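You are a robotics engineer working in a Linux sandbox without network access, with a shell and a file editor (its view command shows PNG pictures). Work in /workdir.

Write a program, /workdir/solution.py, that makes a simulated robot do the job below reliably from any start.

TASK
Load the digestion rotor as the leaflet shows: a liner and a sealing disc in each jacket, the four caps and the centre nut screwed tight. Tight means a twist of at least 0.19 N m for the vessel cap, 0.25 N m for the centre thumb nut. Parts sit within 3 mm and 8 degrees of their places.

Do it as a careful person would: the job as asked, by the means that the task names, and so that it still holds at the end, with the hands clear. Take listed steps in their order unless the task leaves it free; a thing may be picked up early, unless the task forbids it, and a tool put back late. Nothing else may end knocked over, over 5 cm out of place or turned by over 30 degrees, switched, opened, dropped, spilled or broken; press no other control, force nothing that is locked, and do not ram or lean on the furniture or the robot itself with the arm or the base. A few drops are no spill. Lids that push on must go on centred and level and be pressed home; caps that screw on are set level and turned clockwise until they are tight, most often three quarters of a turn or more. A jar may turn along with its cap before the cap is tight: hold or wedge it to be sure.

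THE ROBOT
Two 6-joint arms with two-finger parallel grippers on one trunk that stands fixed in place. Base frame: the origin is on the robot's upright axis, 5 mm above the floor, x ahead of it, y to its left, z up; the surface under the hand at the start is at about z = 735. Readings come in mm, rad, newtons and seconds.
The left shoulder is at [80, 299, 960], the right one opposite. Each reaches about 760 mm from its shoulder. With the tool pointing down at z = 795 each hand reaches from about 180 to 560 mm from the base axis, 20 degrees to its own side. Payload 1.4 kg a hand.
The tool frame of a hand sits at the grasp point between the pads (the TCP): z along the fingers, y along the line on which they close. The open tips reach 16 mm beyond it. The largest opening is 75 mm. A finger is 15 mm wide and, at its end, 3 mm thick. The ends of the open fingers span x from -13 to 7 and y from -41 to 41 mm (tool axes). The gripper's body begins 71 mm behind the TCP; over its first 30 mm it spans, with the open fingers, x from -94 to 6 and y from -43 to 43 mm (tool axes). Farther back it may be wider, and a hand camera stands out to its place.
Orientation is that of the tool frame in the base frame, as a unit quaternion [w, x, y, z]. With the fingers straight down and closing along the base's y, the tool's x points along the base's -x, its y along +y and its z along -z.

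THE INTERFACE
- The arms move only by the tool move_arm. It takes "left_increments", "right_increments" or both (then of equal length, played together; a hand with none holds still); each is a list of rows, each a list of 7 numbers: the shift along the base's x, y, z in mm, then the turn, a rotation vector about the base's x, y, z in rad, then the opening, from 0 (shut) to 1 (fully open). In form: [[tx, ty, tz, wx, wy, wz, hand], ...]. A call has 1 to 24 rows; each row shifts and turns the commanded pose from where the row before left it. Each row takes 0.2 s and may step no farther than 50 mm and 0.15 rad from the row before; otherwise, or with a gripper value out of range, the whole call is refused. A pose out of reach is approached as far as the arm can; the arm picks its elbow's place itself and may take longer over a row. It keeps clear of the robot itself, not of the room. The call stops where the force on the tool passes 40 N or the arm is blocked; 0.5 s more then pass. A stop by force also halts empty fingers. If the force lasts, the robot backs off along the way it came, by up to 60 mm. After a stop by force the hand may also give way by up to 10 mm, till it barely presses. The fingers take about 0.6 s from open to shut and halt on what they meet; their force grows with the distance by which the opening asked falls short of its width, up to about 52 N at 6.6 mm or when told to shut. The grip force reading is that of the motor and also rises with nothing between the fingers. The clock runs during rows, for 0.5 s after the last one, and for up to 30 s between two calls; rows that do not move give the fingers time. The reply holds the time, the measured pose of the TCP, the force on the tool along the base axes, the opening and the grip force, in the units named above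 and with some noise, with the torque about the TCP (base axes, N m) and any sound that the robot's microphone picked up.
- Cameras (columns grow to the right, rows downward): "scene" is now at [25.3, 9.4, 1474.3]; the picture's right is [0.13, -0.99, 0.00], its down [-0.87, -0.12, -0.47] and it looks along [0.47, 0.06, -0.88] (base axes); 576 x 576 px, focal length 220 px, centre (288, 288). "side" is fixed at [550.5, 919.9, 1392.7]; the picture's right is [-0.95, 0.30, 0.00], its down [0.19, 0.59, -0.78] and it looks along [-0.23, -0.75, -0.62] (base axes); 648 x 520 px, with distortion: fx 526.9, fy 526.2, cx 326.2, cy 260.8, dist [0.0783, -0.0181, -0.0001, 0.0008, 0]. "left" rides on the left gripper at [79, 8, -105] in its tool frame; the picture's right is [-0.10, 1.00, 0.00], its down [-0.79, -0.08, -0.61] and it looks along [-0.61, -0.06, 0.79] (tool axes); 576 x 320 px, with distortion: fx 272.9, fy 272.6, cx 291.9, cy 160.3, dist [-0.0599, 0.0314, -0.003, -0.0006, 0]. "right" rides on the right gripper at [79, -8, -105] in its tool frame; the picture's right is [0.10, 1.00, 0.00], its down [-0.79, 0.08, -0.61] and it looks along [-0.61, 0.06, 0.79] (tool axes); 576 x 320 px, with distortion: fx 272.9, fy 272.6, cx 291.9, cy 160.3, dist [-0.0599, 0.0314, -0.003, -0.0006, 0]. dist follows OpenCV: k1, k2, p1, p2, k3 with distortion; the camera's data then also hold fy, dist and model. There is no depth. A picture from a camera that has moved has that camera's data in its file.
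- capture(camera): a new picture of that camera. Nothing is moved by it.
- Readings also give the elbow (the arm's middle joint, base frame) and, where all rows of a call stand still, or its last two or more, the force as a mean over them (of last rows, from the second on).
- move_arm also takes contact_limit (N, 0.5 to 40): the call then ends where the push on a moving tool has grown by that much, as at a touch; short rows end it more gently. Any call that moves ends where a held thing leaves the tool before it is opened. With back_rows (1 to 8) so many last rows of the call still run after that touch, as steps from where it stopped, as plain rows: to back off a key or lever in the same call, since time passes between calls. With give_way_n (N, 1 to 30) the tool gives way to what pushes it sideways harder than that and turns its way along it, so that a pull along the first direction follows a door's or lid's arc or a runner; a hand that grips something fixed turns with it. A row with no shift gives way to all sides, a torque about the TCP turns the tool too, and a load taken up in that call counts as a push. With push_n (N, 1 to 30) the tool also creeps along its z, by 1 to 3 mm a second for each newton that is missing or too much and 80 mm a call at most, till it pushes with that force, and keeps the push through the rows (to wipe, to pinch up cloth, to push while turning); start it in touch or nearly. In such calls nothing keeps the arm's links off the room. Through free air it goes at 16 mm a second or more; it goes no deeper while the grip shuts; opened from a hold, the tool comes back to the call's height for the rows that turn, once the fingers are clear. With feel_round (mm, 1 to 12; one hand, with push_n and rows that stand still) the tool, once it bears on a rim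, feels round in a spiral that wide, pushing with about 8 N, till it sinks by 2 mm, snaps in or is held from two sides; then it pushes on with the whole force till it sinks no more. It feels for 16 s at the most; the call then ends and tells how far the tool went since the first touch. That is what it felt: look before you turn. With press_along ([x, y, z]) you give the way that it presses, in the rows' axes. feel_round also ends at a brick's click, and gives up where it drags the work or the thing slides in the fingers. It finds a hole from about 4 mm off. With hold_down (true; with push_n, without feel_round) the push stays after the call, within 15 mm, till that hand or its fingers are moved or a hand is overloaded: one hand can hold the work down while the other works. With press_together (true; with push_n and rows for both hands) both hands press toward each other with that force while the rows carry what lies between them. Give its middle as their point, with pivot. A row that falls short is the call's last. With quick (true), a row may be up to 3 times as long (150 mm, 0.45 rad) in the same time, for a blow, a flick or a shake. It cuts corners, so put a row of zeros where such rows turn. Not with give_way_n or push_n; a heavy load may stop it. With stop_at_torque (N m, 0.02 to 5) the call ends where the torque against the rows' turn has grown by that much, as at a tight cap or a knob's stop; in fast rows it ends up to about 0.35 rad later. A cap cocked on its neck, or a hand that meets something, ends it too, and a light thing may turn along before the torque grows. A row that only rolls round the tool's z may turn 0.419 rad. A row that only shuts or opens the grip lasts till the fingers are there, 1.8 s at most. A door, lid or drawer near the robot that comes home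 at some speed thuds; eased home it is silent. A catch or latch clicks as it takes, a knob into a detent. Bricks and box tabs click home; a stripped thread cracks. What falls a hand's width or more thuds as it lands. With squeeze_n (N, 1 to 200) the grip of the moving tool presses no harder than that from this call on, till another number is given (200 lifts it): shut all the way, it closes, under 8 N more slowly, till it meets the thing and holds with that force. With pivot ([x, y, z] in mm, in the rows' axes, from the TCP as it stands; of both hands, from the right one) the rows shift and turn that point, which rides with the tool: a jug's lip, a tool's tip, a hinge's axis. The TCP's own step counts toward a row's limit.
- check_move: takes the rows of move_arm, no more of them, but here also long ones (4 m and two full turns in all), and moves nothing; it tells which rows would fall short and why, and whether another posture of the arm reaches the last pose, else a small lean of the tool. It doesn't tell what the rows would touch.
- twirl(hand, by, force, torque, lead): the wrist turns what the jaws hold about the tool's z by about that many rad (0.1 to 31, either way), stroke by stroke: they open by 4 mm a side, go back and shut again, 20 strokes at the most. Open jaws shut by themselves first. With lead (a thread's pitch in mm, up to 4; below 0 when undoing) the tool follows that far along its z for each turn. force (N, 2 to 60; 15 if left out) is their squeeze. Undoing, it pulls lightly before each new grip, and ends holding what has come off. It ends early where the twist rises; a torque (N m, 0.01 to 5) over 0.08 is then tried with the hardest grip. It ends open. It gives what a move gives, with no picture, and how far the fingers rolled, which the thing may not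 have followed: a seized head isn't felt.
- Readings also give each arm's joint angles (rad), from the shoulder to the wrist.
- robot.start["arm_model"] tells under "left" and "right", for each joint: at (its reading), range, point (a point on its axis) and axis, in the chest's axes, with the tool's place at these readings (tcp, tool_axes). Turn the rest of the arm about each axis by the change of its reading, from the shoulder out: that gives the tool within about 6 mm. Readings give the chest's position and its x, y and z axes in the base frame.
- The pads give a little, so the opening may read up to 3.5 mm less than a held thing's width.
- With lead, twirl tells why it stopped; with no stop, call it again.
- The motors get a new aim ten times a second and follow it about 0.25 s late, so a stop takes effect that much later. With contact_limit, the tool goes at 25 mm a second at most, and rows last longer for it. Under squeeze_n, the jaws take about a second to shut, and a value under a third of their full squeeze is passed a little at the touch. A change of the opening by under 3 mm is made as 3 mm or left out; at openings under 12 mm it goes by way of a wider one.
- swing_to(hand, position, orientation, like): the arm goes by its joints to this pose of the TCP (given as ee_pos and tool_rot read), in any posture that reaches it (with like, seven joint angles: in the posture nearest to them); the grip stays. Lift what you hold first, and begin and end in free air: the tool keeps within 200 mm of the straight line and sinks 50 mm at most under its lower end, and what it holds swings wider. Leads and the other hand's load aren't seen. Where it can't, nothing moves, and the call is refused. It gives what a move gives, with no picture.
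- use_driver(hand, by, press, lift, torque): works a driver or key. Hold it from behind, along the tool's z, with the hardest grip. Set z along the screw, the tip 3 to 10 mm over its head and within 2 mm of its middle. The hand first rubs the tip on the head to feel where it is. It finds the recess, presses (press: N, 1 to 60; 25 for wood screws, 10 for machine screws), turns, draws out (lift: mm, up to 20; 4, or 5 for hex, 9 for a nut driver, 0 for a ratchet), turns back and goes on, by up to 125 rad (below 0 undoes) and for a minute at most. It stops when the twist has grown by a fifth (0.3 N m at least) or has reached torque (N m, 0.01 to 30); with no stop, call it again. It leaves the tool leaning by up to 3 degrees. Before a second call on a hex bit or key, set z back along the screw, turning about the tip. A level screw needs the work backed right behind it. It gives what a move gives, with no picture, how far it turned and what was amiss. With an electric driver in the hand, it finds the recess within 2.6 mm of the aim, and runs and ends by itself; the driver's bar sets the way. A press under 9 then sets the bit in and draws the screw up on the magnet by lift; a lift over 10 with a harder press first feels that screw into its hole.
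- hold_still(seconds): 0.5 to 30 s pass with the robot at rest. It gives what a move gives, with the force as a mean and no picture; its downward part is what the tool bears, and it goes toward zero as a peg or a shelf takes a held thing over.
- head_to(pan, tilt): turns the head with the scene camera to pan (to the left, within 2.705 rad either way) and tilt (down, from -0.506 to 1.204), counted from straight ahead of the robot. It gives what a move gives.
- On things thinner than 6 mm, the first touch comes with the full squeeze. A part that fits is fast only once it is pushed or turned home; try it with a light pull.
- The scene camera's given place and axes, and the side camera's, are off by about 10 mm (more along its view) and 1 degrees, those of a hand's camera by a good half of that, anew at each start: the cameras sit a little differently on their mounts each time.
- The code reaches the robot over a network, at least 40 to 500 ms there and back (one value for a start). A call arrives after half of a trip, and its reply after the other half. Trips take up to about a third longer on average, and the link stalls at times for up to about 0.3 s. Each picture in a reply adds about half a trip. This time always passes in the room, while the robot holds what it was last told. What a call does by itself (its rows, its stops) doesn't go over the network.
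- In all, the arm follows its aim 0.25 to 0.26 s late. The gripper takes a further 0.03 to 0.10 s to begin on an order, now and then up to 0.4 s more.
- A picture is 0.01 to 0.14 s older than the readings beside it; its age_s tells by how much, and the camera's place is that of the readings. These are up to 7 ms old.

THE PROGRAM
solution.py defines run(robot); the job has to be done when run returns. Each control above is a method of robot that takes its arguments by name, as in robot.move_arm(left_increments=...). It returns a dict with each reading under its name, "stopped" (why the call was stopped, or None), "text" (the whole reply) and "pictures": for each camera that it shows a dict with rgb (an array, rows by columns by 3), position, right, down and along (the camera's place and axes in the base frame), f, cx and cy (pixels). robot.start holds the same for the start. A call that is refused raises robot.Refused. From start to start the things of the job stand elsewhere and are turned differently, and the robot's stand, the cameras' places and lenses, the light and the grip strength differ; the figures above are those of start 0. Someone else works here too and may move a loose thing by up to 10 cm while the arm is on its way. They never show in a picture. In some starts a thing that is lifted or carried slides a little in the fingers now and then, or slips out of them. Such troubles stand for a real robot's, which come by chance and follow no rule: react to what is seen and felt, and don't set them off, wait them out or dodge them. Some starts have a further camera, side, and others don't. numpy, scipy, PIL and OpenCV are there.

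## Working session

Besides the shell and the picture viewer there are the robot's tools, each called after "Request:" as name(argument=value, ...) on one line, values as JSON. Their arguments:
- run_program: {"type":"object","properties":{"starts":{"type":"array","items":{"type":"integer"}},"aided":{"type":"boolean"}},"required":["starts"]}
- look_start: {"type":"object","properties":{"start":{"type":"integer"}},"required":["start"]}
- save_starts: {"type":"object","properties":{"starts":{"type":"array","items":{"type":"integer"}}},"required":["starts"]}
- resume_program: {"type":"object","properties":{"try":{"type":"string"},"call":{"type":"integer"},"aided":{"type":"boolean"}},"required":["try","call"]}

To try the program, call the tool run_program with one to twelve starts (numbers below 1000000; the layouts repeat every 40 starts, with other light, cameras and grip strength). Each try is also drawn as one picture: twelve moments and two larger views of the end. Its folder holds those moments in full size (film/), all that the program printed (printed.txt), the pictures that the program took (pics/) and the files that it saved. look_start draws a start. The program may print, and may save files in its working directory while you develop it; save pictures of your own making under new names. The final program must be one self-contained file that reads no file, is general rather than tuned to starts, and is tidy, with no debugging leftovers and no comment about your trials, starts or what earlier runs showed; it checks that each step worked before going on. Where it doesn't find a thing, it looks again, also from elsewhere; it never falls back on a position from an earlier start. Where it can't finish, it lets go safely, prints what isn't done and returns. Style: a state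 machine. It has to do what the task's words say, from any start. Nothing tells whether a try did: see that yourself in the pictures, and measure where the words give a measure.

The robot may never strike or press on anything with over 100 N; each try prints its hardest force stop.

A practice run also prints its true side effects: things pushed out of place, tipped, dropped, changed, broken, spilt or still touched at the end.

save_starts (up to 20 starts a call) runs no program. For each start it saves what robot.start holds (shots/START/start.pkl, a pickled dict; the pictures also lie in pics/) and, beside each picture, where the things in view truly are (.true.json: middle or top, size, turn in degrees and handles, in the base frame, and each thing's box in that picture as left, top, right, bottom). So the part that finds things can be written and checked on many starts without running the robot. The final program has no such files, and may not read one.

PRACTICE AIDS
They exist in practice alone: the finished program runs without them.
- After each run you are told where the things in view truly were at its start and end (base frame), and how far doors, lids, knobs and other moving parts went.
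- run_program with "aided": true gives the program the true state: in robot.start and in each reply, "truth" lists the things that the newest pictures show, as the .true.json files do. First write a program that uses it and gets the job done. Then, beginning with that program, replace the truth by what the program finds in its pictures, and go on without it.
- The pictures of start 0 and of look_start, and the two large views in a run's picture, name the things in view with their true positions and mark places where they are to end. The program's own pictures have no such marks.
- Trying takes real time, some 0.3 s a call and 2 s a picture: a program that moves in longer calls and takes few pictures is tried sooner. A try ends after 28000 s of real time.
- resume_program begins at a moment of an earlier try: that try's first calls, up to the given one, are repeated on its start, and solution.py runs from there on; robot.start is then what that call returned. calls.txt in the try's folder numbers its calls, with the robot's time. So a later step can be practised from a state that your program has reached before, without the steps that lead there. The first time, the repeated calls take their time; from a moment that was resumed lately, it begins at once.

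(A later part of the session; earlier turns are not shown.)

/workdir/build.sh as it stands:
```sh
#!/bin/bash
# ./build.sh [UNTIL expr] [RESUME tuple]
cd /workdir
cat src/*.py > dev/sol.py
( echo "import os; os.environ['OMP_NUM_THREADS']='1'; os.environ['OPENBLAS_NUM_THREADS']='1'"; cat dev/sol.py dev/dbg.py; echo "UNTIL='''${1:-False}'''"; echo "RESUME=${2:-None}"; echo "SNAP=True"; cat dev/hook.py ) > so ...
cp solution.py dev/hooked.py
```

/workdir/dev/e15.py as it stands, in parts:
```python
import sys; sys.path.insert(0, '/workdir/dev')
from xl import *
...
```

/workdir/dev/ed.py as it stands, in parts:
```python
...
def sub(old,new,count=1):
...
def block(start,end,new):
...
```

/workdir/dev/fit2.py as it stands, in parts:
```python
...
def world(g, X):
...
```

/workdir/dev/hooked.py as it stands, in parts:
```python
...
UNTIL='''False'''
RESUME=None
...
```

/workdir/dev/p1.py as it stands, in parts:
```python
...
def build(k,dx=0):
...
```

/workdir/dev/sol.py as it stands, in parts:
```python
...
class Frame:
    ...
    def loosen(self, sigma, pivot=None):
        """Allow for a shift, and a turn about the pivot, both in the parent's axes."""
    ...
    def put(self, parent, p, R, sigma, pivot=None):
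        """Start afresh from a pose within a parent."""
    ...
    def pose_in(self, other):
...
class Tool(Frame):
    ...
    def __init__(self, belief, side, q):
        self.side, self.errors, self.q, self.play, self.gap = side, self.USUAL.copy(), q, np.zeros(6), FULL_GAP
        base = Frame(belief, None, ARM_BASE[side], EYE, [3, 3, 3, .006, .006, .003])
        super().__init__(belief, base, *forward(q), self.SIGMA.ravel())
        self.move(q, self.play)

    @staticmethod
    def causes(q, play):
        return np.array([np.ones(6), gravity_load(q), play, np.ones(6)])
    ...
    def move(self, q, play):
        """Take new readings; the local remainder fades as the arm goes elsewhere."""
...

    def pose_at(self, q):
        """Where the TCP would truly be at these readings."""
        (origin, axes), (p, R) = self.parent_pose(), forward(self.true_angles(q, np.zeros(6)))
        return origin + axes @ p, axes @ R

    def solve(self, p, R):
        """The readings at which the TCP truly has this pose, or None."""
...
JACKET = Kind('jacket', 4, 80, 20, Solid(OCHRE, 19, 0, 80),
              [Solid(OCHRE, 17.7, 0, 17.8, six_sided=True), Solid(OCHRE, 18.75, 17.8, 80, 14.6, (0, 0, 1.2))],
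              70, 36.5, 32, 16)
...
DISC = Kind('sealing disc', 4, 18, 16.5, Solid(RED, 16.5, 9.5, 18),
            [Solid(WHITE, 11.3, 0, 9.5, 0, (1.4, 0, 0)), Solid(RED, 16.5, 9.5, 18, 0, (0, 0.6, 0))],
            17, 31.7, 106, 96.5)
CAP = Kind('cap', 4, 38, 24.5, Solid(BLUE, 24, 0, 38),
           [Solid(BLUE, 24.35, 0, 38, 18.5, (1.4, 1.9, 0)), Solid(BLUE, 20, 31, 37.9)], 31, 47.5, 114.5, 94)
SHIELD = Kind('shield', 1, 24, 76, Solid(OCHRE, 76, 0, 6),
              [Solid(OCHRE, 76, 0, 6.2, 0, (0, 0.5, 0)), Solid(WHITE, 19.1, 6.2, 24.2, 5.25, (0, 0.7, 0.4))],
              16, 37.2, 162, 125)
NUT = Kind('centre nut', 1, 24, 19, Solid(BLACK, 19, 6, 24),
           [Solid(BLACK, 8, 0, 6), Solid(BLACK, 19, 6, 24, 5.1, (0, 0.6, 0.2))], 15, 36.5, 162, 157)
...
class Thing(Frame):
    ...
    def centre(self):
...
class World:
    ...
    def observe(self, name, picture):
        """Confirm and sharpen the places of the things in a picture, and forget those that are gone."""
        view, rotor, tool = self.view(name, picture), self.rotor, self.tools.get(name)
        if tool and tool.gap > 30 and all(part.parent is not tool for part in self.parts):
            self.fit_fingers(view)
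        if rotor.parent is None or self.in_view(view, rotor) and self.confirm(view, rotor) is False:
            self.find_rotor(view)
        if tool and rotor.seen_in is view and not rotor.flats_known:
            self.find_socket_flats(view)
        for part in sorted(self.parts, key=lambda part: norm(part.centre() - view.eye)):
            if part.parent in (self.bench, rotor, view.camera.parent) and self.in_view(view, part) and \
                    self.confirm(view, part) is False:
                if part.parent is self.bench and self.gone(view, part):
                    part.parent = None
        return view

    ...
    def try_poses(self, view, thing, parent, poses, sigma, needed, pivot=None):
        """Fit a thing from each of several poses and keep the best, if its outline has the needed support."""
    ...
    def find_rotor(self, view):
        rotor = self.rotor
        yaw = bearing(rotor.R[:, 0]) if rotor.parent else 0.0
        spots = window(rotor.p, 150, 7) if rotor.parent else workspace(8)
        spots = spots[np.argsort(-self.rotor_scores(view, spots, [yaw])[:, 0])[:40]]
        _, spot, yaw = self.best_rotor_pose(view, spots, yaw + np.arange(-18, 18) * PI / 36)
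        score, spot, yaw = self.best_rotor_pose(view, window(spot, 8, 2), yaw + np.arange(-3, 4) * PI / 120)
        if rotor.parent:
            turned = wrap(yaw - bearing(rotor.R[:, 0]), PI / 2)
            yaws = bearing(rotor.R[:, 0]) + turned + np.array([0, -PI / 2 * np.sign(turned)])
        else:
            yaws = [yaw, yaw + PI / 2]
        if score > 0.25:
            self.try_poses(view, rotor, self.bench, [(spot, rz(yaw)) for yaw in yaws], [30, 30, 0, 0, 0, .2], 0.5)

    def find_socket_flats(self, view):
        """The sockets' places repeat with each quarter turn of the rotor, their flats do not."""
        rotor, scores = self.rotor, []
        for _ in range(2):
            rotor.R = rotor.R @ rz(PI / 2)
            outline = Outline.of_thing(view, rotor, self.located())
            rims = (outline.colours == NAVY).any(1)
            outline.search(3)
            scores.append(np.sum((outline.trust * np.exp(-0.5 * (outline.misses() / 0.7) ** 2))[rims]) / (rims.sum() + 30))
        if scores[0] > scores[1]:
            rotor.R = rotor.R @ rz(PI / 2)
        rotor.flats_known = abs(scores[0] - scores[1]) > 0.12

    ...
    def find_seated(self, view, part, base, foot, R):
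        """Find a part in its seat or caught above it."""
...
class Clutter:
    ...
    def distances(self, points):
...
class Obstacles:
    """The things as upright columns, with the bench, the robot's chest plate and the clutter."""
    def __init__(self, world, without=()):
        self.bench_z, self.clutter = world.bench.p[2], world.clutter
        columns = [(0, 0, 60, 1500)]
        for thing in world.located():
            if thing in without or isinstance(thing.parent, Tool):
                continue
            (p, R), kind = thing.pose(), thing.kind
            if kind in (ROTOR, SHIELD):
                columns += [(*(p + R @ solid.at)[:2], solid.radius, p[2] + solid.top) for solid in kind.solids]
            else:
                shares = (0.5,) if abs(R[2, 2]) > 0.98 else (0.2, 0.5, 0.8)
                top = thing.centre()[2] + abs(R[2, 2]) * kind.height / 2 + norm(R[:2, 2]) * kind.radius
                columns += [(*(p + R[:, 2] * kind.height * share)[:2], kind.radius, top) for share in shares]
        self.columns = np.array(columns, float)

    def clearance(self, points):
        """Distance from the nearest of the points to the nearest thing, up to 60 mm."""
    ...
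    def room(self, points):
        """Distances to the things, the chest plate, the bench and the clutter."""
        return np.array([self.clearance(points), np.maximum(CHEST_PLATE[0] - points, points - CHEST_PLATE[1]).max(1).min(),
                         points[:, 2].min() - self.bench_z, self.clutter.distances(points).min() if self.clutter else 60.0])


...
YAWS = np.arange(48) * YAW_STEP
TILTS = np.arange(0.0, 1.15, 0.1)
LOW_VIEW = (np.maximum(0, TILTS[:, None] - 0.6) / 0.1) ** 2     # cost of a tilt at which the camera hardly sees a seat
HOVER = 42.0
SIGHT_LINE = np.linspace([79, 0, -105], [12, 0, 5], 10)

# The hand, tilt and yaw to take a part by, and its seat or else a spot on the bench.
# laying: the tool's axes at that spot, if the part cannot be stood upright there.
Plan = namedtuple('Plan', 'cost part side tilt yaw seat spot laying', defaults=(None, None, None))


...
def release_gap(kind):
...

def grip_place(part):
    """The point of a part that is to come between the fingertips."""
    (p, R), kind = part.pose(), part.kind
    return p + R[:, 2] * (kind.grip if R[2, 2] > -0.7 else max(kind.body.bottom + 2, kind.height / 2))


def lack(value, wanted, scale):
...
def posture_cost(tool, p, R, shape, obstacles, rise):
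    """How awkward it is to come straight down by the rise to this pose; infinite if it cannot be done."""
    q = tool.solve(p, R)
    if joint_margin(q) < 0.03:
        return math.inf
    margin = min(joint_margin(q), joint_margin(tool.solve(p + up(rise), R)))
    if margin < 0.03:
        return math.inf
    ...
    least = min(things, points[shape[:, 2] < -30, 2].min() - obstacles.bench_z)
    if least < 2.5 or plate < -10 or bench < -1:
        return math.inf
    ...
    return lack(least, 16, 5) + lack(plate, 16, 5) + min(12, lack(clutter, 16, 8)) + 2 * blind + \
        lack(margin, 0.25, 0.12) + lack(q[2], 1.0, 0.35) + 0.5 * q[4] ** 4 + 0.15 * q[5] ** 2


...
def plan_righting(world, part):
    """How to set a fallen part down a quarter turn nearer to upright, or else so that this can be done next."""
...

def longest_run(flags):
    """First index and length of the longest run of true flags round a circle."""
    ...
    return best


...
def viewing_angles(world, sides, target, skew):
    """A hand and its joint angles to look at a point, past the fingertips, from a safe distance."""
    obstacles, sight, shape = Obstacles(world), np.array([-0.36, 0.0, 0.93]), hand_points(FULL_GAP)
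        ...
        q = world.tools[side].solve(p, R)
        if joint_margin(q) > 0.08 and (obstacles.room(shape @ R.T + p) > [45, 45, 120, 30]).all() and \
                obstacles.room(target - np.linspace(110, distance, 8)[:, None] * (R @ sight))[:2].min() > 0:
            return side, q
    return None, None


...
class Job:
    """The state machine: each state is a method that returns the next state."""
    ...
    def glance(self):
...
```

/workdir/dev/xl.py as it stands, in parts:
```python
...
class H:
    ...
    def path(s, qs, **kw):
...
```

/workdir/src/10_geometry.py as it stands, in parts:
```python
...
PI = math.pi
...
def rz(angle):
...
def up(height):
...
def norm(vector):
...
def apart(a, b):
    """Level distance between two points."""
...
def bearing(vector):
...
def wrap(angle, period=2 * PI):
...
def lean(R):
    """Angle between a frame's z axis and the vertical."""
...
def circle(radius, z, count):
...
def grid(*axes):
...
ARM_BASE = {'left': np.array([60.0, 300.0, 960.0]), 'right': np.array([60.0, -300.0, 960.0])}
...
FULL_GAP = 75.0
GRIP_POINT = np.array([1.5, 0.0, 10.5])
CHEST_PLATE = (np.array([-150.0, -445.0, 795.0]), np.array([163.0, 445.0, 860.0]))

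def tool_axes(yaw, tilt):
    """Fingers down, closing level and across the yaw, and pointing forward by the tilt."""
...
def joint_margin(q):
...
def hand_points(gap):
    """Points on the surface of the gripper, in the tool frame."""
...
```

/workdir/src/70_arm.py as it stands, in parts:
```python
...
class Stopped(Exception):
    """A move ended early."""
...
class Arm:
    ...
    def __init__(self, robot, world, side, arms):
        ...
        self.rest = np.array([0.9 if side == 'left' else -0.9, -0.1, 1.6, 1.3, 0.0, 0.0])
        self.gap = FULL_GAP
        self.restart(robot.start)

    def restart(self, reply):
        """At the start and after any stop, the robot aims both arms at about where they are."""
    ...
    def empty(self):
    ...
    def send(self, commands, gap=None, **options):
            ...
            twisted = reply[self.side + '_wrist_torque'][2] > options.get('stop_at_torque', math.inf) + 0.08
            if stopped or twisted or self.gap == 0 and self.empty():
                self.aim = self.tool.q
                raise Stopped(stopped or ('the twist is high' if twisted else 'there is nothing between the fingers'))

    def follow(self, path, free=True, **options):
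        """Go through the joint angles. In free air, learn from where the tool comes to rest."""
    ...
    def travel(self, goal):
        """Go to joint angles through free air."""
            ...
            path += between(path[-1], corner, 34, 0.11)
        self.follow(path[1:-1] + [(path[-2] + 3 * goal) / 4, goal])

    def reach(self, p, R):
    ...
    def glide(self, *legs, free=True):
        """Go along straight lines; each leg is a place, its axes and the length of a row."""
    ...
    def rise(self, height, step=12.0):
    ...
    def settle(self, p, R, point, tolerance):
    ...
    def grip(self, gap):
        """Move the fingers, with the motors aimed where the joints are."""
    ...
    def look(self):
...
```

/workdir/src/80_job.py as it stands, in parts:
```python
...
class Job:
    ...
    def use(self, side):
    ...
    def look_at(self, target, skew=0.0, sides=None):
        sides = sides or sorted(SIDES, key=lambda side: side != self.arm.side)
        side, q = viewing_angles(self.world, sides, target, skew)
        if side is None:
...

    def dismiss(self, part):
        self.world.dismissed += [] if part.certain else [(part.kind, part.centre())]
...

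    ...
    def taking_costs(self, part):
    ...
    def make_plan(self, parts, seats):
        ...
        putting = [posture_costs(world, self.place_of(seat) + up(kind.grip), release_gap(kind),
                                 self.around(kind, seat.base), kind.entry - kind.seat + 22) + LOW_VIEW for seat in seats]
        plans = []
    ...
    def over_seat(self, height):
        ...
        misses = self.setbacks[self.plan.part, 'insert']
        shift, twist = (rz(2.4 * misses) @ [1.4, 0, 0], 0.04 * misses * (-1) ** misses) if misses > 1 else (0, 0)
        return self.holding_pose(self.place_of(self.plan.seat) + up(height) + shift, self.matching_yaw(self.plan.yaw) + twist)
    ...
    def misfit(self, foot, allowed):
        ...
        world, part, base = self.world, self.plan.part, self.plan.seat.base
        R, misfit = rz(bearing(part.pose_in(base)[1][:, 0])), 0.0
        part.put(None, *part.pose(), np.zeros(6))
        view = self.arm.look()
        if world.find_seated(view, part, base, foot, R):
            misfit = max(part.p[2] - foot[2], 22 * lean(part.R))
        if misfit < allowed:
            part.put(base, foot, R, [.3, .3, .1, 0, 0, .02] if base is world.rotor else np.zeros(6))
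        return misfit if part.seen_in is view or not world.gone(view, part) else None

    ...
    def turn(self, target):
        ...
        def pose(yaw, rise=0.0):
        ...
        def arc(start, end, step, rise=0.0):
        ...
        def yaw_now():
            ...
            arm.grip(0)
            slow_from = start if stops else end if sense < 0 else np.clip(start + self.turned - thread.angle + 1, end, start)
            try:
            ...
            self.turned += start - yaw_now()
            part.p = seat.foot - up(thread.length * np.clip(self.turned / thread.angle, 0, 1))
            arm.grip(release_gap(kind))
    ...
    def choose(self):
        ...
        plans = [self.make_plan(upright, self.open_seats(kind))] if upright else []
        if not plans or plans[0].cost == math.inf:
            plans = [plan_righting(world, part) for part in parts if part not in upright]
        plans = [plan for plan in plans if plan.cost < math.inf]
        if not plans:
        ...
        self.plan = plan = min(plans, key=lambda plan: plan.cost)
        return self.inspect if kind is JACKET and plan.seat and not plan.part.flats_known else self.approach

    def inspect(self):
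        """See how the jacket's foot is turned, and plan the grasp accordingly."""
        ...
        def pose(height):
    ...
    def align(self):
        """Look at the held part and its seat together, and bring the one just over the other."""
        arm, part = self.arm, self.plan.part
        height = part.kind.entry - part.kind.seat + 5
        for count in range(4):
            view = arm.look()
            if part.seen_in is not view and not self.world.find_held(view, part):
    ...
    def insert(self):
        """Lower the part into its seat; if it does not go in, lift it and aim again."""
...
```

```bash
cd /workdir && cat > /tmp/e2.py <<'EOF'
import sys; sys.path.insert(0,'/workdir/dev')
from ed import *
sub("columns = [(0, 0, 60, 1500)]","columns = list(BODY_COLUMNS)")
sub("CHEST_PLATE = (","BODY_COLUMNS = ((0, 0, 60, 1500), (65, 300, 66, 1010), (65, -300, 66, 1010))     # x, y, radius and top\nCHEST_PLATE = (")
sub('''        return np.array([self.clearance(points), np.maximum(CHEST_PLATE[0] - points, points - CHEST_PLATE[1]).max(1).min(),
                         points[:, 2].min() - self.bench_z, self.clutter.distances(points).min() if self.clutter else 60.0])''',
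'''        return np.array([self.clearance(points), (abs(points) - CHEST_PLATE[1]).max(1).min(),
                         points[:, 2].min() - self.bench_z, self.clutter.distances(points).min() if self.clutter else 60.0])''')
sub("TILTS = np.arange(0.0, 1.15, 0.1)\n","TILTS = np.arange(-2, 12) * 0.1\n")
block("LOW_VIEW = ","HOVER = ","")
sub("def grip_place(part):",'''def low_view(kind):
    """The cost of each tilt at which the hand's camera hardly sees the held part's foot and its seat."""
    return lack(0.5 if kind.height > 50 else 0.65, TILTS[:, None], 0.12)


def grip_place(part):''')
sub("+ LOW_VIEW for","+ low_view(kind) for")
sub("if least < 2.5 or plate < -10 or bench < -1:","if least < 2.5 or plate < -4 or bench < -1:")
# viewing poses
sub('''    """A hand and its joint angles to look at a point, past the fingertips, from a safe distance."""''','''    """Hands and their joint angles to look at a point, past the fingertips, from a safe distance; the best first."""''')
sub('''            return side, q
    return None, None
''','''            yield side, q
''')
block("        side, q = viewing_angles(self.world, sides, target, skew)","    def dismiss",'''        for side, q in viewing_angles(self.world, sides, target, skew):
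            if all(abs(q - blocked).max() > 0.3 for blocked in self.arms[side].blocked):
                arm = self.use(side)
                arm.gap = FULL_GAP
                arm.travel(q)
                return arm.look()
        return None

''')
sub('''        self.follow(path[1:-1] + [(path[-2] + 3 * goal) / 4, goal])
''','''        self.blocked.append(goal)
        self.follow(path[1:-1] + [(path[-2] + 3 * goal) / 4, goal])
        self.blocked.pop()
''')
sub('''        self.gap = FULL_GAP
        self.restart(robot.start)''','''        self.gap = FULL_GAP
        self.blocked = []       # goals that the arm did not get to
        self.restart(robot.start)''')
# rotor
block('''        if rotor.parent:
            turned = wrap(''','''    def find_socket_flats''','''        if rotor.parent:
            turned = wrap(yaw - bearing(rotor.R[:, 0]), PI / 2)
            nearest = bearing(rotor.R[:, 0]) + turned
            trials = [([nearest], 0.58), ([nearest - PI / 2 * np.sign(turned)], 0.75)]
        else:
            trials = [([yaw, yaw + PI / 2], 0.5)]
        for yaws, needed in trials if score > 0.25 else []:
            if self.try_poses(view, rotor, self.bench, [(spot, rz(yaw)) for yaw in yaws], [30, 30, 0, 0, 0, .2], needed):
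                break

''')
sub("if tool and rotor.seen_in is view and not rotor.flats_known:","if tool and rotor.seen_in is view and not rotor.flats_known and all(part.parent is not rotor for part in self.parts):")
block("        R, misfit = rz(bearing(part.pose_in(base)","        if misfit < allowed:",'''        R, misfit = rz(bearing(part.pose_in(base)[1][:, 0])), 0.0
        part.put(world.bench, *part.pose_in(world.bench), [3, 3, 4, .06, .06, .05])
        view = self.arm.look()
        world.find_seated(view, part, base, foot, R)
        if part.seen_in is view:
            p, axes = part.pose_in(base)
            misfit = max(p[2] - foot[2], 22 * lean(axes), 0.4 * apart(p, foot))
''')
sub("(rz(2.4 * misses) @ [1.4, 0, 0], 0.04","(rz(2.4 * misses) @ [0.6 * misses, 0, 0], 0.04")
block("            slow_from = start if stops","            part.p = seat.foot",'''            start = yaw_now()
            brisk = 0 if stops else thread.angle - 1 - self.turned
            slow_from = end if sense < 0 else max(end, start - max(0.08, brisk))
            try:
                arm.follow(arc(start, slow_from, 0.22, -1.5 * sense) + arc(slow_from, end, 0.04, -1.5), free=False,
                           quick=True, stop_at_torque=thread.torque + (0.05 if sense > 0 else 0.5))
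                stops = 0
            except Stopped:
                stops = stops + 1 if abs(start - yaw_now()) < 0.35 or sense > 0 and self.turned > thread.angle + 1 else 1
            self.turned += start - yaw_now()
''')
sub('''        arm, part = self.arm, self.plan.part
        arm.grip(release_gap(part.kind))
''','''        arm, part = self.arm, self.plan.part
        arm.grip(part.kind.width + 3.5)
        arm.grip(release_gap(part.kind))
''')
EOF
python /tmp/e2.py && ./build.sh && cd dev && (python p1.py -5 "range(0,20)" > /tmp/pa.txt & python p1.py -5 "range(20,40)" > /tmp/pb.txt; wait; cat /tmp/pa.txt /tmp/pb.txt)
```

```text
0 430,67 j>5(673,99 t0.8)
1 452,-74 j>4(313,359 t0.4)
2 479,-71 j>5(697,322 t0.8)
3 478,137 c>15(707,10 t1.0)
4 438,0
5 434,35
6 426,-50 j>4(600,125 t0.5)
7 414,-1
8 540,-53 j9(529,341 t0.7) j>10(538,415 t0.4) j7(325,30 t0.6) l>6(488,209 t0.4) dinf(713,-20 t-0.2) s10(739,-241 t0.9)
9 412,15
10 420,46
11 568,-25 j9(539,118 t0.7) j12(563,305 t0.8) l>8(572,403 t0.4) l>14(725,55 t1.1) l8(355,0 t0.8) d12(748,197 t0.9) c8(735,-210 t0.9)
12 476,92
13 451,113
14 431,158
15 500,87 j>5(631,397 t0.5) l>6(661,114 t0.8) c>8(738,-136 t0.9)
16 450,-34
17 410,147 dinf(176,271 t-0.2)
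18 453,116
19 463,126
20 474,17 l>6(678,408 t0.7)
21 384,-15
22 439,-47 j>4(632,135 t0.6)
23 531,159 j>6(644,574 t0.8) l>7(652,388 t0.6) c>5(656,-53 t0.8) c>4(532,-213 t0.4)
24 422,17
25 516,39 l>7(660,88 t0.7)
26 474,96 c>5(681,-18 t0.9)
27 424,7 j>6(197,247 t-0.2)
28 498,-30 j>6(644,136 t0.6) j9(625,3 t0.7) l>6(656,345 t0.6)
29 432,54
30 444,143
31 474,155 c>4(614,-327 t0.4)
32 440,-88 j>4(656,208 t0.6) j>4(445,390 t0.4) ninf(850,164 t-0.2)
33 521,-34 j8(450,246 t0.6) j>8(322,391 t0.4) j7(400,165 t0.6) l>6(521,317 t0.4)
34 495,-65 j>6(685,115 t0.8) d>9(665,-6 t0.8)
35 503,-120 j>5(633,123 t0.6) l>4(678,216 t0.7)
36 490,219 l>5(559,718 t0.8) cinf(764,-43 t-0.2)
37 419,-52
38 521,253 c>4(600,-149 t0.5) c>5(732,-186 t0.9)
39 445,-121 j>5(628,9 t0.8) j>4(627,95 t0.6)
```

```bash
cd /workdir && cat > /tmp/e3.py <<'EOF'
import sys; sys.path.insert(0,'/workdir/dev')
from ed import *
sub("        self.blocked = []       # goals that the arm did not get to\n","")
sub('''        self.blocked.append(goal)
        self.follow(path[1:-1] + [(path[-2] + 3 * goal) / 4, goal])
        self.blocked.pop()
''','''        self.follow(path[1:-1] + [(path[-2] + 3 * goal) / 4, goal])
''')
sub('''        self.move(q, self.play)

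''','''        self.move(q, self.play)
        self.barred = []    # joint angles that the arm was stopped from reaching

''')
sub('''    def pose_at(self, q):''','''    def trouble_at(self, q):
        """About how often the arm was stopped on its way to such joint angles."""
        return sum(math.exp(-(norm(q - barred) / 0.3) ** 2) for barred in self.barred)

    def pose_at(self, q):''')
sub('''        lack(margin, 0.25, 0.12) + lack(q[2], 1.0, 0.35) + 0.5 * q[4] ** 4 + 0.15 * q[5] ** 2
''','''        lack(margin, 0.25, 0.12) + lack(q[2], 1.0, 0.35) + 0.5 * q[4] ** 4 + 0.15 * q[5] ** 2 + 10 * tool.trouble_at(q)
''')
sub('''    """Hands and their joint angles to look at a point, past the fingertips, from a safe distance; the best first."""''','''    """A hand and its joint angles to look at a point, past the fingertips, from a safe distance."""''')
block("        if joint_margin(q) > 0.08 and (obstacles.room(shape",None,'''        if joint_margin(q) > 0.08 and world.tools[side].trouble_at(q) < 0.2 and \\
                (obstacles.room(shape @ R.T + p) > [45, 45, 120, 30]).all() and \\
                obstacles.room(target - np.linspace(110, distance, 8)[:, None] * (R @ sight))[:2].min() > 0:
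            return side, q
    return None, None


''')
block("        for side, q in viewing_angles(self.world","    def dismiss",'''        side, q = viewing_angles(self.world, sides, target, skew)
        if side is None:
            return None
        arm = self.use(side)
        arm.gap = FULL_GAP
        arm.travel(q)
        return arm.look()

''')
sub('''                self.aim = self.tool.q
                raise Stopped(stopped or (''','''                self.aim = self.tool.q
                self.tool.barred += [] if options or slipped else [commands[-1]]
                raise Stopped(stopped or (''')
sub('''            if stopped or twisted or self.gap == 0 and self.empty():''','''            slipped = self.gap == 0 and self.empty()
            if stopped or twisted or slipped:''')
sub('''# laying: the tool's axes at that spot, if the part cannot be stood upright there.
Plan = namedtuple('Plan', 'cost part side tilt yaw seat spot laying', defaults=(None, None, None))''',
'''# laying: the tool's axes at that spot, if the part cannot be stood upright there.
# dragging: the tool's axes, if the part is not lifted but drawn there.
Plan = namedtuple('Plan', 'cost part side tilt yaw seat spot laying dragging', defaults=(None,) * 4)''')
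sub('''def longest_run(flags):''','''def top_of(part):
    axis, kind = part.pose()[1][:, 2], part.kind
    return part.centre() + up(abs(axis[2]) * kind.height / 2 + norm(axis[:2]) * kind.radius)


def plan_dragging(world, part):
    """How to draw a part that the fingers cannot get round to a better spot, with the shut fingertips on its top."""
    obstacles, shape, top = Obstacles(world, [part]), hand_points(DRAG_GAP), top_of(part)

    def awkwardness(spot):
        track = np.linspace(top, spot, 4)[1:] * [1, 1, 0] + world.bench.p
        space = obstacles.room(track)[[0, 1, 3]].min() - part.kind.radius
        return min(apart(spot, base + [300, 0, 0]) for base in ARM_BASE.values()) + lack(space, 25, 3)

    spot = min(top + circle(60, 0, 16), key=awkwardness)
    plans = []
    for side, tool in world.tools.items():
        for skew, tilt, roll in grid((-0.5, 0, 0.5), np.arange(-7, 13) * 0.1, np.arange(-4, 5) * 0.45):
            yaw = bearing(top - ARM_BASE[side]) + skew
            R = tool_axes(yaw, tilt) @ rz(roll)
            cost = max(posture_cost(tool, point - R @ FINGERTIP, R, shape, obstacles, 25) for point in (top, spot))
            plans.append(Plan(DRAG_COST + cost + abs(tilt), part, side, tilt, yaw, spot=spot, dragging=R))
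    return min(plans, key=lambda plan: plan.cost)


def longest_run(flags):''')
sub("HOVER = 42.0\n","HOVER = 42.0\nDRAG_GAP, DRAG_COST = 3.0, 25.0\n")
sub("GRIP_POINT = np.array([1.5, 0.0, 10.5])\n","GRIP_POINT, FINGERTIP = np.array([1.5, 0.0, 10.5]), np.array([1.5, 0.0, 16.0])\n")
sub('''                top = thing.centre()[2] + abs(R[2, 2]) * kind.height / 2 + norm(R[:2, 2]) * kind.radius
                columns += [(*(p + R[:, 2] * kind.height * share)[:2], kind.radius, top) for share in shares]''',
'''                columns += [(*(p + R[:, 2] * kind.height * share)[:2], kind.radius, top_of(thing)[2]) for share in shares]''')
block("        if not plans or plans[0].cost == math.inf:","        plans = [plan for plan in plans if plan.cost < math.inf]",'''        if all(plan.cost > DRAG_COST for plan in plans):
            plans += [plan_righting(world, part) for part in parts if part not in upright]
        if all(plan.cost > DRAG_COST for plan in plans):
            plans += [plan_dragging(world, part) for part in parts if part.p[2] < 50 and self.setbacks[part, 'drag'] < 4]
''')
sub('''        return self.inspect if kind is JACKET and plan.seat''','''        if plan.dragging is not None:
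            return self.drag
        return self.inspect if kind is JACKET and plan.seat''')
sub('''    def inspect(self):''','''    def drag(self):
        """Set the shut fingertips on the part and draw it along the bench."""
        plan, part, R = self.plan, self.plan.part, self.plan.dragging
        arm = self.use(plan.side)
        self.setbacks[part, 'drag'] += 1
        arm.gap, expected = DRAG_GAP, top_of(part)
        arm.reach(expected + up(25) - R @ FINGERTIP, R)
        part.loosen([2, 2, 0, 0, 0, 0])
        view = arm.look()
        if part.seen_in is not view or apart(top_of(part), expected) > 12:
            return self.choose
        start = top_of(part) - R @ FINGERTIP
        arm.settle(start + up(9), R, FINGERTIP, 2)
        arm.glide((start - up(6), R, 4), (start + plan.spot - expected - up(6), R, 4), free=False)
        part.put(self.world.bench, part.p + (arm.tool.pose()[0] - start) * [1, 1, 0], part.R, [15, 15, .2, .003, .003, .3])
        part.flats_known = False
        arm.rise(HOVER)
        arm.look()
        return self.choose

    def inspect(self):''')
EOF
python /tmp/e3.py && ./build.sh && cd dev && cat > p2.py <<'EOF'
from p1 import *
for k,xy in ((8,(718,-20)),(17,(181,271)),(36,(769,-43)),(21,(183,-153))):
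  for dx in (-8,0,8):
    j=build(k,dx); W=j.world; part=min(W.parts,key=lambda p:apart(p.p,xy)); t0=time.time()
    pl=plan_dragging(W,part); R=pl.dragging
    print(k,dx,part.kind.name,'%.1f'%pl.cost,pl.side,'t%.1f'%pl.tilt,(pl.spot-top_of(part)).round(),np.round(W.tools[pl.side].solve(top_of(part)-R@FINGERTIP,R),2) if pl.cost<1e9 else '','take %.1f'%j.taking_costs(part).min(),'%.1fs'%(time.time()-t0))
EOF
python p2.py
```

```text
8 -8 sealing disc 31.2 right t0.8 [-42. -42.   0.] [ 0.33  1.38  0.75  0.2   0.06 -1.75] take inf 0.3s
8 0 sealing disc 30.7 right t0.8 [-42. -42.   0.] [ 0.33  1.44  0.62  0.26  0.06 -1.75] take inf 0.3s
8 8 sealing disc inf left t-0.7 [-42. -42.   0.]  take inf 0.2s
17 -8 sealing disc 32.0 left t-0.7 [60.  0.  0.] [-0.04  0.76  2.18  0.88 -0.19 -0.22] take inf 0.9s
17 0 sealing disc 27.7 left t-0.7 [60.  0.  0.] [-0.03  0.77  2.15  0.9  -0.19 -0.22] take inf 1.0s
17 8 sealing disc 27.4 left t-0.7 [60.  0.  0.] [-0.03  0.78  2.11  0.93 -0.2  -0.21] take inf 1.0s
36 -8 cap 27.6 right t1.1 [-55. -23.   0.] [ 0.43  1.47  0.62 -0.07 -0.07  1.32] take inf 0.1s
36 0 cap 29.7 right t1.2 [-55. -23.   0.] [ 0.27  1.51  0.64 -0.23  0.07 -1.32] take inf 0.1s
36 8 cap 33.8 right t1.2 [-55. -23.   0.] [ 0.27  1.6   0.45 -0.13  0.07 -1.32] take inf 0.1s
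21 -8 sealing disc 28.8 right t-0.6 [ 55. -23.   0.] [ 0.63  0.75  2.    0.98  0.13 -0.64] take 5.7 1.4s
21 0 sealing disc 25.6 right t-0.5 [ 55. -23.   0.] [ 0.62  0.67  2.07  0.89  0.12 -0.66] take 2.2 1.5s
21 8 sealing disc 25.3 right t-0.3 [ 55. -23.   0.] [0.75 0.52 2.18 0.71 0.12 0.06] take 2.0 1.5s
```

```bash
cd /workdir && cat > /tmp/e4.py <<'EOF'
import sys; sys.path.insert(0,'/workdir/dev')
from ed import *
sub("TILTS = np.arange(-2, 12) * 0.1\n","TILTS = np.r_[-0.6, -0.4, -0.2, np.arange(12) * 0.1]\n")
sub("grid((-0.5, 0, 0.5), np.arange(-7, 13) * 0.1, np.arange(-4, 5) * 0.45)","grid((-0.5, 0, 0.5), np.arange(-14, 26) * 0.05, np.arange(-6, 7) * 0.32)")
EOF
python /tmp/e4.py && ./build.sh && cd dev && python p2.py
```

```text
8 -8 sealing disc 32.6 right t0.8 [-42. -42.   0.] [ 0.33  1.36  0.8   0.16  0.05 -1.87] take inf 1.0s
8 0 sealing disc 33.6 right t0.9 [-42. -42.   0.] [ 0.33  1.38  0.8   0.09  0.06 -1.87] take inf 0.9s
8 8 sealing disc 34.3 right t0.9 [-42. -42.   0.] [ 0.32  1.44  0.68  0.15  0.06 -1.87] take inf 0.7s
17 -8 sealing disc 31.5 left t-0.7 [60.  0.  0.] [-0.07  0.74  2.19  0.88 -0.21 -0.39] take inf 2.5s
17 0 sealing disc 26.6 left t-0.7 [60.  0.  0.] [-0.06  0.76  2.16  0.91 -0.21 -0.38] take inf 2.6s
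17 8 sealing disc 26.1 left t-0.7 [60.  0.  0.] [-0.05  0.77  2.12  0.93 -0.21 -0.38] take inf 2.5s
36 -8 cap 27.2 right t1.2 [-55. -23.   0.] [ 0.43  1.46  0.69 -0.18 -0.07  1.25] take inf 0.3s
36 0 cap 28.6 right t1.2 [-55. -23.   0.] [ 0.27  1.51  0.63 -0.17  0.07 -1.57] take inf 0.3s
36 8 cap 33.5 right t1.2 [-55. -23.   0.] [0.28 1.6  0.43 0.01 0.51 1.85] take inf 0.3s
21 -8 sealing disc 28.8 right t-0.5 [ 55. -23.   0.] [0.84 0.64 2.07 0.89 0.2  0.57] take 5.7 3.2s
21 0 sealing disc 25.6 right t-0.5 [ 55. -23.   0.] [ 0.63  0.68  2.05  0.89  0.12 -0.55] take 2.2 3.3s
21 8 sealing disc 25.3 right t-0.3 [ 55. -23.   0.] [ 0.73  0.52  2.18  0.71  0.11 -0.05] take 0.1 3.2s
```

```bash
cd /workdir && cat > build.sh <<'EOF'
#!/bin/bash
# [T=dev/test file] ./build.sh [UNTIL expr] [RESUME tuple]
cd /workdir
cat src/*.py > dev/sol.py
( echo "import os; os.environ['OMP_NUM_THREADS']='1'; os.environ['OPENBLAS_NUM_THREADS']='1'"; cat dev/sol.py dev/dbg.py $T; echo "UNTIL='''${1:-False}'''"; echo "RESUME=${2:-None}"; echo "SNAP=True"; cat dev/hook.py ) > solution.py
[ -z "$T" ] && cp solution.py dev/hooked.py
true
EOF
cat > dev/T_drag.py <<'EOF'

def _choose(self):
    W=self.world; self.glance()
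    if not hasattr(self,'todo'):
        ps=[p for p in W.parts if p.parent is W.bench and p.kind in (DISC,CAP,NUT,SHIELD)]
        ps.sort(key=lambda p:-abs(p.p[0]-440))
        self.todo=ps[:3]
    if not self.todo: return self.finish
    self.plan=plan_dragging(W,self.todo.pop(0))
    return self.drag if self.plan.cost<math.inf else self.choose
Job.choose=_choose
EOF
T=dev/T_drag.py ./build.sh
```

```text
(no output)
```

Request:
run_program(starts=[8,17,36,11], aided=true)

```text
start 8: the program ran to its end; ended at 101 s after 44 calls; force stops 0; side effects: none; picture: runs/025_start8/film.png
truly, at the start (base frame, mm): pressure jacket middle [347.0, 135.0, 777.0], turned -33.0 degrees; sample liner middle [652.0, 400.0, 773.0], turned -144.0 degrees; sealing disc middle [461.0, 112.0, 746.0], turned -130.0 degrees; pressure jacket middle [559.0, 176.0, 777.0], turned -6.0 degrees; sample liner middle [471.0, 354.0, 773.0], turned 22.0 degrees; sealing disc middle [370.0, -38.0, 746.0], turned 49.0 degrees; pressure jacket middle [543.0, 415.0, 777.0], turned 155.0 degrees; sample liner middle [493.0, 209.0, 773.0], turned -97.0 degrees; sealing disc middle [718.0, -20.0, 746.0], turned -170.0 degrees; pressure jacket middle [534.0, 341.0, 777.0], turned 173.0 degrees; sample liner middle [558.0, 94.0, 773.0], turned -169.0 degrees; sealing disc middle [370.0, 226.0, 746.0], turned 177.0 degrees; rotor shield middle [744.0, -241.0, 749.0], turned 21.0 degrees; vessel cap middle [560.0, -341.0, 756.0], turned -49.0 degrees; vessel cap middle [541.0, -552.0, 756.0], turned -128.0 degrees; vessel cap middle [396.0, -335.0, 756.0], turned 160.0 degrees
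truly, at the end (base frame, mm): pressure jacket middle [347.0, 135.0, 777.0], turned -33.0 degrees; sample liner middle [652.0, 400.0, 773.0], turned -144.0 degrees; sealing disc middle [461.0, 112.0, 746.0], turned -130.0 degrees; pressure jacket middle [559.0, 176.0, 777.0], turned -6.0 degrees; sample liner middle [471.0, 354.0, 773.0], turned 22.0 degrees; sealing disc middle [370.0, -38.0, 746.0], turned 49.0 degrees; pressure jacket middle [543.0, 415.0, 777.0], turned 155.0 degrees; sample liner middle [493.0, 209.0, 773.0], turned -97.0 degrees; sealing disc middle [710.0, -27.0, 751.0], turned 175.0 degrees; pressure jacket middle [534.0, 341.0, 777.0], turned 173.0 degrees; sample liner middle [558.0, 94.0, 773.0], turned -169.0 degrees; sealing disc middle [370.0, 226.0, 746.0], turned 177.0 degrees; rotor shield middle [694.0, -241.0, 749.0], turned 21.0 degrees; vessel cap middle [519.0, -332.0, 762.0], turned -113.0 degrees; vessel cap middle [541.0, -552.0, 756.0], turned -128.0 degrees; vessel cap middle [396.0, -335.0, 756.0], turned 160.0 degrees
t101 w96 n44 [0, 0, 0, 0, 0, 0] 0 survey1 search1 choose4 drag3 finish1 report1

start 17: the program ran to its end; ended at 153 s after 71 calls; force stops 0; side effects: none; picture: runs/025_start17/film.png
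truly, at the start (base frame, mm): pressure jacket middle [228.0, 206.0, 774.0], turned -48.0 degrees; sample liner middle [503.0, 506.0, 770.0], turned -160.0 degrees; sealing disc middle [218.0, 491.0, 743.0], turned -113.0 degrees; pressure jacket middle [200.0, 332.0, 774.0], turned -143.0 degrees; sample liner middle [542.0, 399.0, 770.0], turned -146.0 degrees; sealing disc middle [300.0, 38.0, 743.0], turned 13.0 degrees; pressure jacket middle [379.0, 600.0, 774.0], turned -103.0 degrees; sample liner middle [205.0, 430.0, 750.0], turned 96.0 degrees; sealing disc middle [275.0, 130.0, 743.0], turned 89.0 degrees; pressure jacket middle [278.0, 625.0, 774.0], turned -63.0 degrees; sample liner middle [274.0, 402.0, 770.0], turned 159.0 degrees; sealing disc middle [181.0, 271.0, 743.0], turned 7.0 degrees; rotor shield middle [484.0, -79.0, 746.0], turned -167.0 degrees; vessel cap middle [334.0, -103.0, 753.0], turned -133.0 degrees; vessel cap middle [380.0, -368.0, 753.0], turned 137.0 degrees; vessel cap middle [497.0, -242.0, 753.0], turned -81.0 degrees
truly, at the end (base frame, mm): pressure jacket middle [228.0, 206.0, 774.0], turned -48.0 degrees; sample liner middle [503.0, 506.0, 770.0], turned -160.0 degrees; sealing disc middle [257.0, 458.0, 743.0], turned -113.0 degrees; pressure jacket middle [200.0, 332.0, 774.0], turned -143.0 degrees; sample liner middle [542.0, 399.0, 770.0], turned -146.0 degrees; sealing disc middle [300.0, 38.0, 743.0], turned 13.0 degrees; pressure jacket middle [379.0, 600.0, 774.0], turned -103.0 degrees; sample liner middle [205.0, 430.0, 750.0], turned 96.0 degrees; sealing disc middle [275.0, 130.0, 743.0], turned 89.0 degrees; pressure jacket middle [278.0, 625.0, 774.0], turned -63.0 degrees; sample liner middle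 [274.0, 402.0, 770.0], turned 159.0 degrees; sealing disc middle [171.0, 272.0, 743.0], turned 5.0 degrees; rotor shield middle [484.0, -79.0, 746.0], turned -167.0 degrees; vessel cap middle [334.0, -103.0, 753.0], turned -133.0 degrees; vessel cap middle [380.0, -368.0, 753.0], turned 137.0 degrees; vessel cap middle [497.0, -242.0, 753.0], turned -81.0 degrees
t153 w145 n71 [0, 0, 0, 0, 0, 0] 0 survey1 search1 choose4 drag3 finish1 report1

start 36: the program ran to its end; ended at 109 s after 43 calls; force stops 0; side effects: none; picture: runs/025_start36/film.png
truly, at the start (base frame, mm): pressure jacket middle [263.0, 627.0, 787.0], turned 2.0 degrees; sample liner middle [606.0, 389.0, 783.0], turned -174.0 degrees; sealing disc middle [254.0, 290.0, 756.0], turned -121.0 degrees; pressure jacket middle [320.0, 405.0, 787.0], turned -156.0 degrees; sample liner middle [596.0, 463.0, 783.0], turned 22.0 degrees; sealing disc middle [291.0, 507.0, 756.0], turned 131.0 degrees; pressure jacket middle [355.0, 520.0, 787.0], turned 168.0 degrees; sample liner middle [564.0, 718.0, 783.0], turned -160.0 degrees; sealing disc middle [415.0, 362.0, 756.0], turned -63.0 degrees; pressure jacket middle [316.0, 302.0, 787.0], turned -151.0 degrees; sample liner middle [225.0, 461.0, 783.0], turned -56.0 degrees; sealing disc middle [340.0, 199.0, 756.0], turned 38.0 degrees; rotor shield middle [543.0, 6.0, 759.0], turned 103.0 degrees; vessel cap middle [769.0, -43.0, 766.0], turned -68.0 degrees; vessel cap middle [314.0, 116.0, 766.0], turned 65.0 degrees; vessel cap middle [371.0, 19.0, 766.0], turned -138.0 degrees
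truly, at the end (base frame, mm): pressure jacket middle [263.0, 627.0, 787.0], turned 2.0 degrees; sample liner middle [606.0, 389.0, 783.0], turned -174.0 degrees; sealing disc middle [264.0, 280.0, 761.0], turned -128.0 degrees; pressure jacket middle [320.0, 405.0, 787.0], turned -156.0 degrees; sample liner middle [596.0, 463.0, 783.0], turned 22.0 degrees; sealing disc middle [339.0, 476.0, 756.0], turned 132.0 degrees; pressure jacket middle [355.0, 520.0, 787.0], turned 168.0 degrees; sample liner middle [564.0, 718.0, 783.0], turned -160.0 degrees; sealing disc middle [415.0, 362.0, 756.0], turned -63.0 degrees; pressure jacket middle [316.0, 302.0, 787.0], turned -151.0 degrees; sample liner middle [225.0, 461.0, 783.0], turned -56.0 degrees; sealing disc middle [340.0, 199.0, 756.0], turned 38.0 degrees; rotor shield middle [543.0, 6.0, 759.0], turned 103.0 degrees; vessel cap middle [755.0, -51.0, 766.0], turned -65.0 degrees; vessel cap middle [314.0, 116.0, 766.0], turned 65.0 degrees; vessel cap middle [371.0, 19.0, 766.0], turned -138.0 degrees
t109 w102 n43 [0, 0, 0, 0, 0, 0] 0 survey1 search1 choose4 drag3 finish1 report1

start 11: the program ran to its end; ended at 79 s after 37 calls; force stops 0; side effects: none; picture: runs/025_start11/film.png
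truly, at the start (base frame, mm): pressure jacket middle [365.0, 91.0, 790.0], turned -17.0 degrees; sample liner middle [470.0, 210.0, 786.0], turned -67.0 degrees; sealing disc middle [468.0, 146.0, 759.0], turned 36.0 degrees; pressure jacket middle [568.0, 305.0, 790.0], turned 162.0 degrees; sample liner middle [730.0, 55.0, 786.0], turned -112.0 degrees; sealing disc middle [753.0, 197.0, 759.0], turned -103.0 degrees; pressure jacket middle [544.0, 118.0, 790.0], turned 151.0 degrees; sample liner middle [577.0, 403.0, 786.0], turned 6.0 degrees; sealing disc middle [336.0, -169.0, 759.0], turned -173.0 degrees; pressure jacket middle [473.0, 366.0, 790.0], turned 96.0 degrees; sample liner middle [541.0, 235.0, 786.0], turned -9.0 degrees; sealing disc middle [478.0, 280.0, 759.0], turned 24.0 degrees; rotor shield middle [497.0, -235.0, 762.0], turned -111.0 degrees; vessel cap middle [655.0, -285.0, 769.0], turned 48.0 degrees; vessel cap middle [541.0, -523.0, 769.0], turned -177.0 degrees; vessel cap middle [740.0, -210.0, 769.0], turned -18.0 degrees
truly, at the end (base frame, mm): pressure jacket middle [365.0, 91.0, 790.0], turned -17.0 degrees; sample liner middle [470.0, 210.0, 786.0], turned -67.0 degrees; sealing disc middle [468.0, 146.0, 759.0], turned 36.0 degrees; pressure jacket middle [568.0, 305.0, 790.0], turned 162.0 degrees; sample liner middle [730.0, 55.0, 786.0], turned -112.0 degrees; sealing disc middle [753.0, 197.0, 759.0], turned -103.0 degrees; pressure jacket middle [544.0, 118.0, 790.0], turned 151.0 degrees; sample liner middle [577.0, 403.0, 786.0], turned 6.0 degrees; sealing disc middle [336.0, -169.0, 759.0], turned -173.0 degrees; pressure jacket middle [473.0, 366.0, 790.0], turned 96.0 degrees; sample liner middle [541.0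, 235.0, 786.0], turned -9.0 degrees; sealing disc middle [478.0, 280.0, 759.0], turned 24.0 degrees; rotor shield middle [497.0, -235.0, 762.0], turned -111.0 degrees; vessel cap middle [653.0, -279.0, 769.0], turned 57.0 degrees; vessel cap middle [541.0, -523.0, 769.0], turned -177.0 degrees; vessel cap middle [740.0, -210.0, 769.0], turned -18.0 degrees
t79 w78 n37 [0, 0, 0, 0, 0, 0] 0 survey1 search1 choose4 drag3 finish1 report1
```

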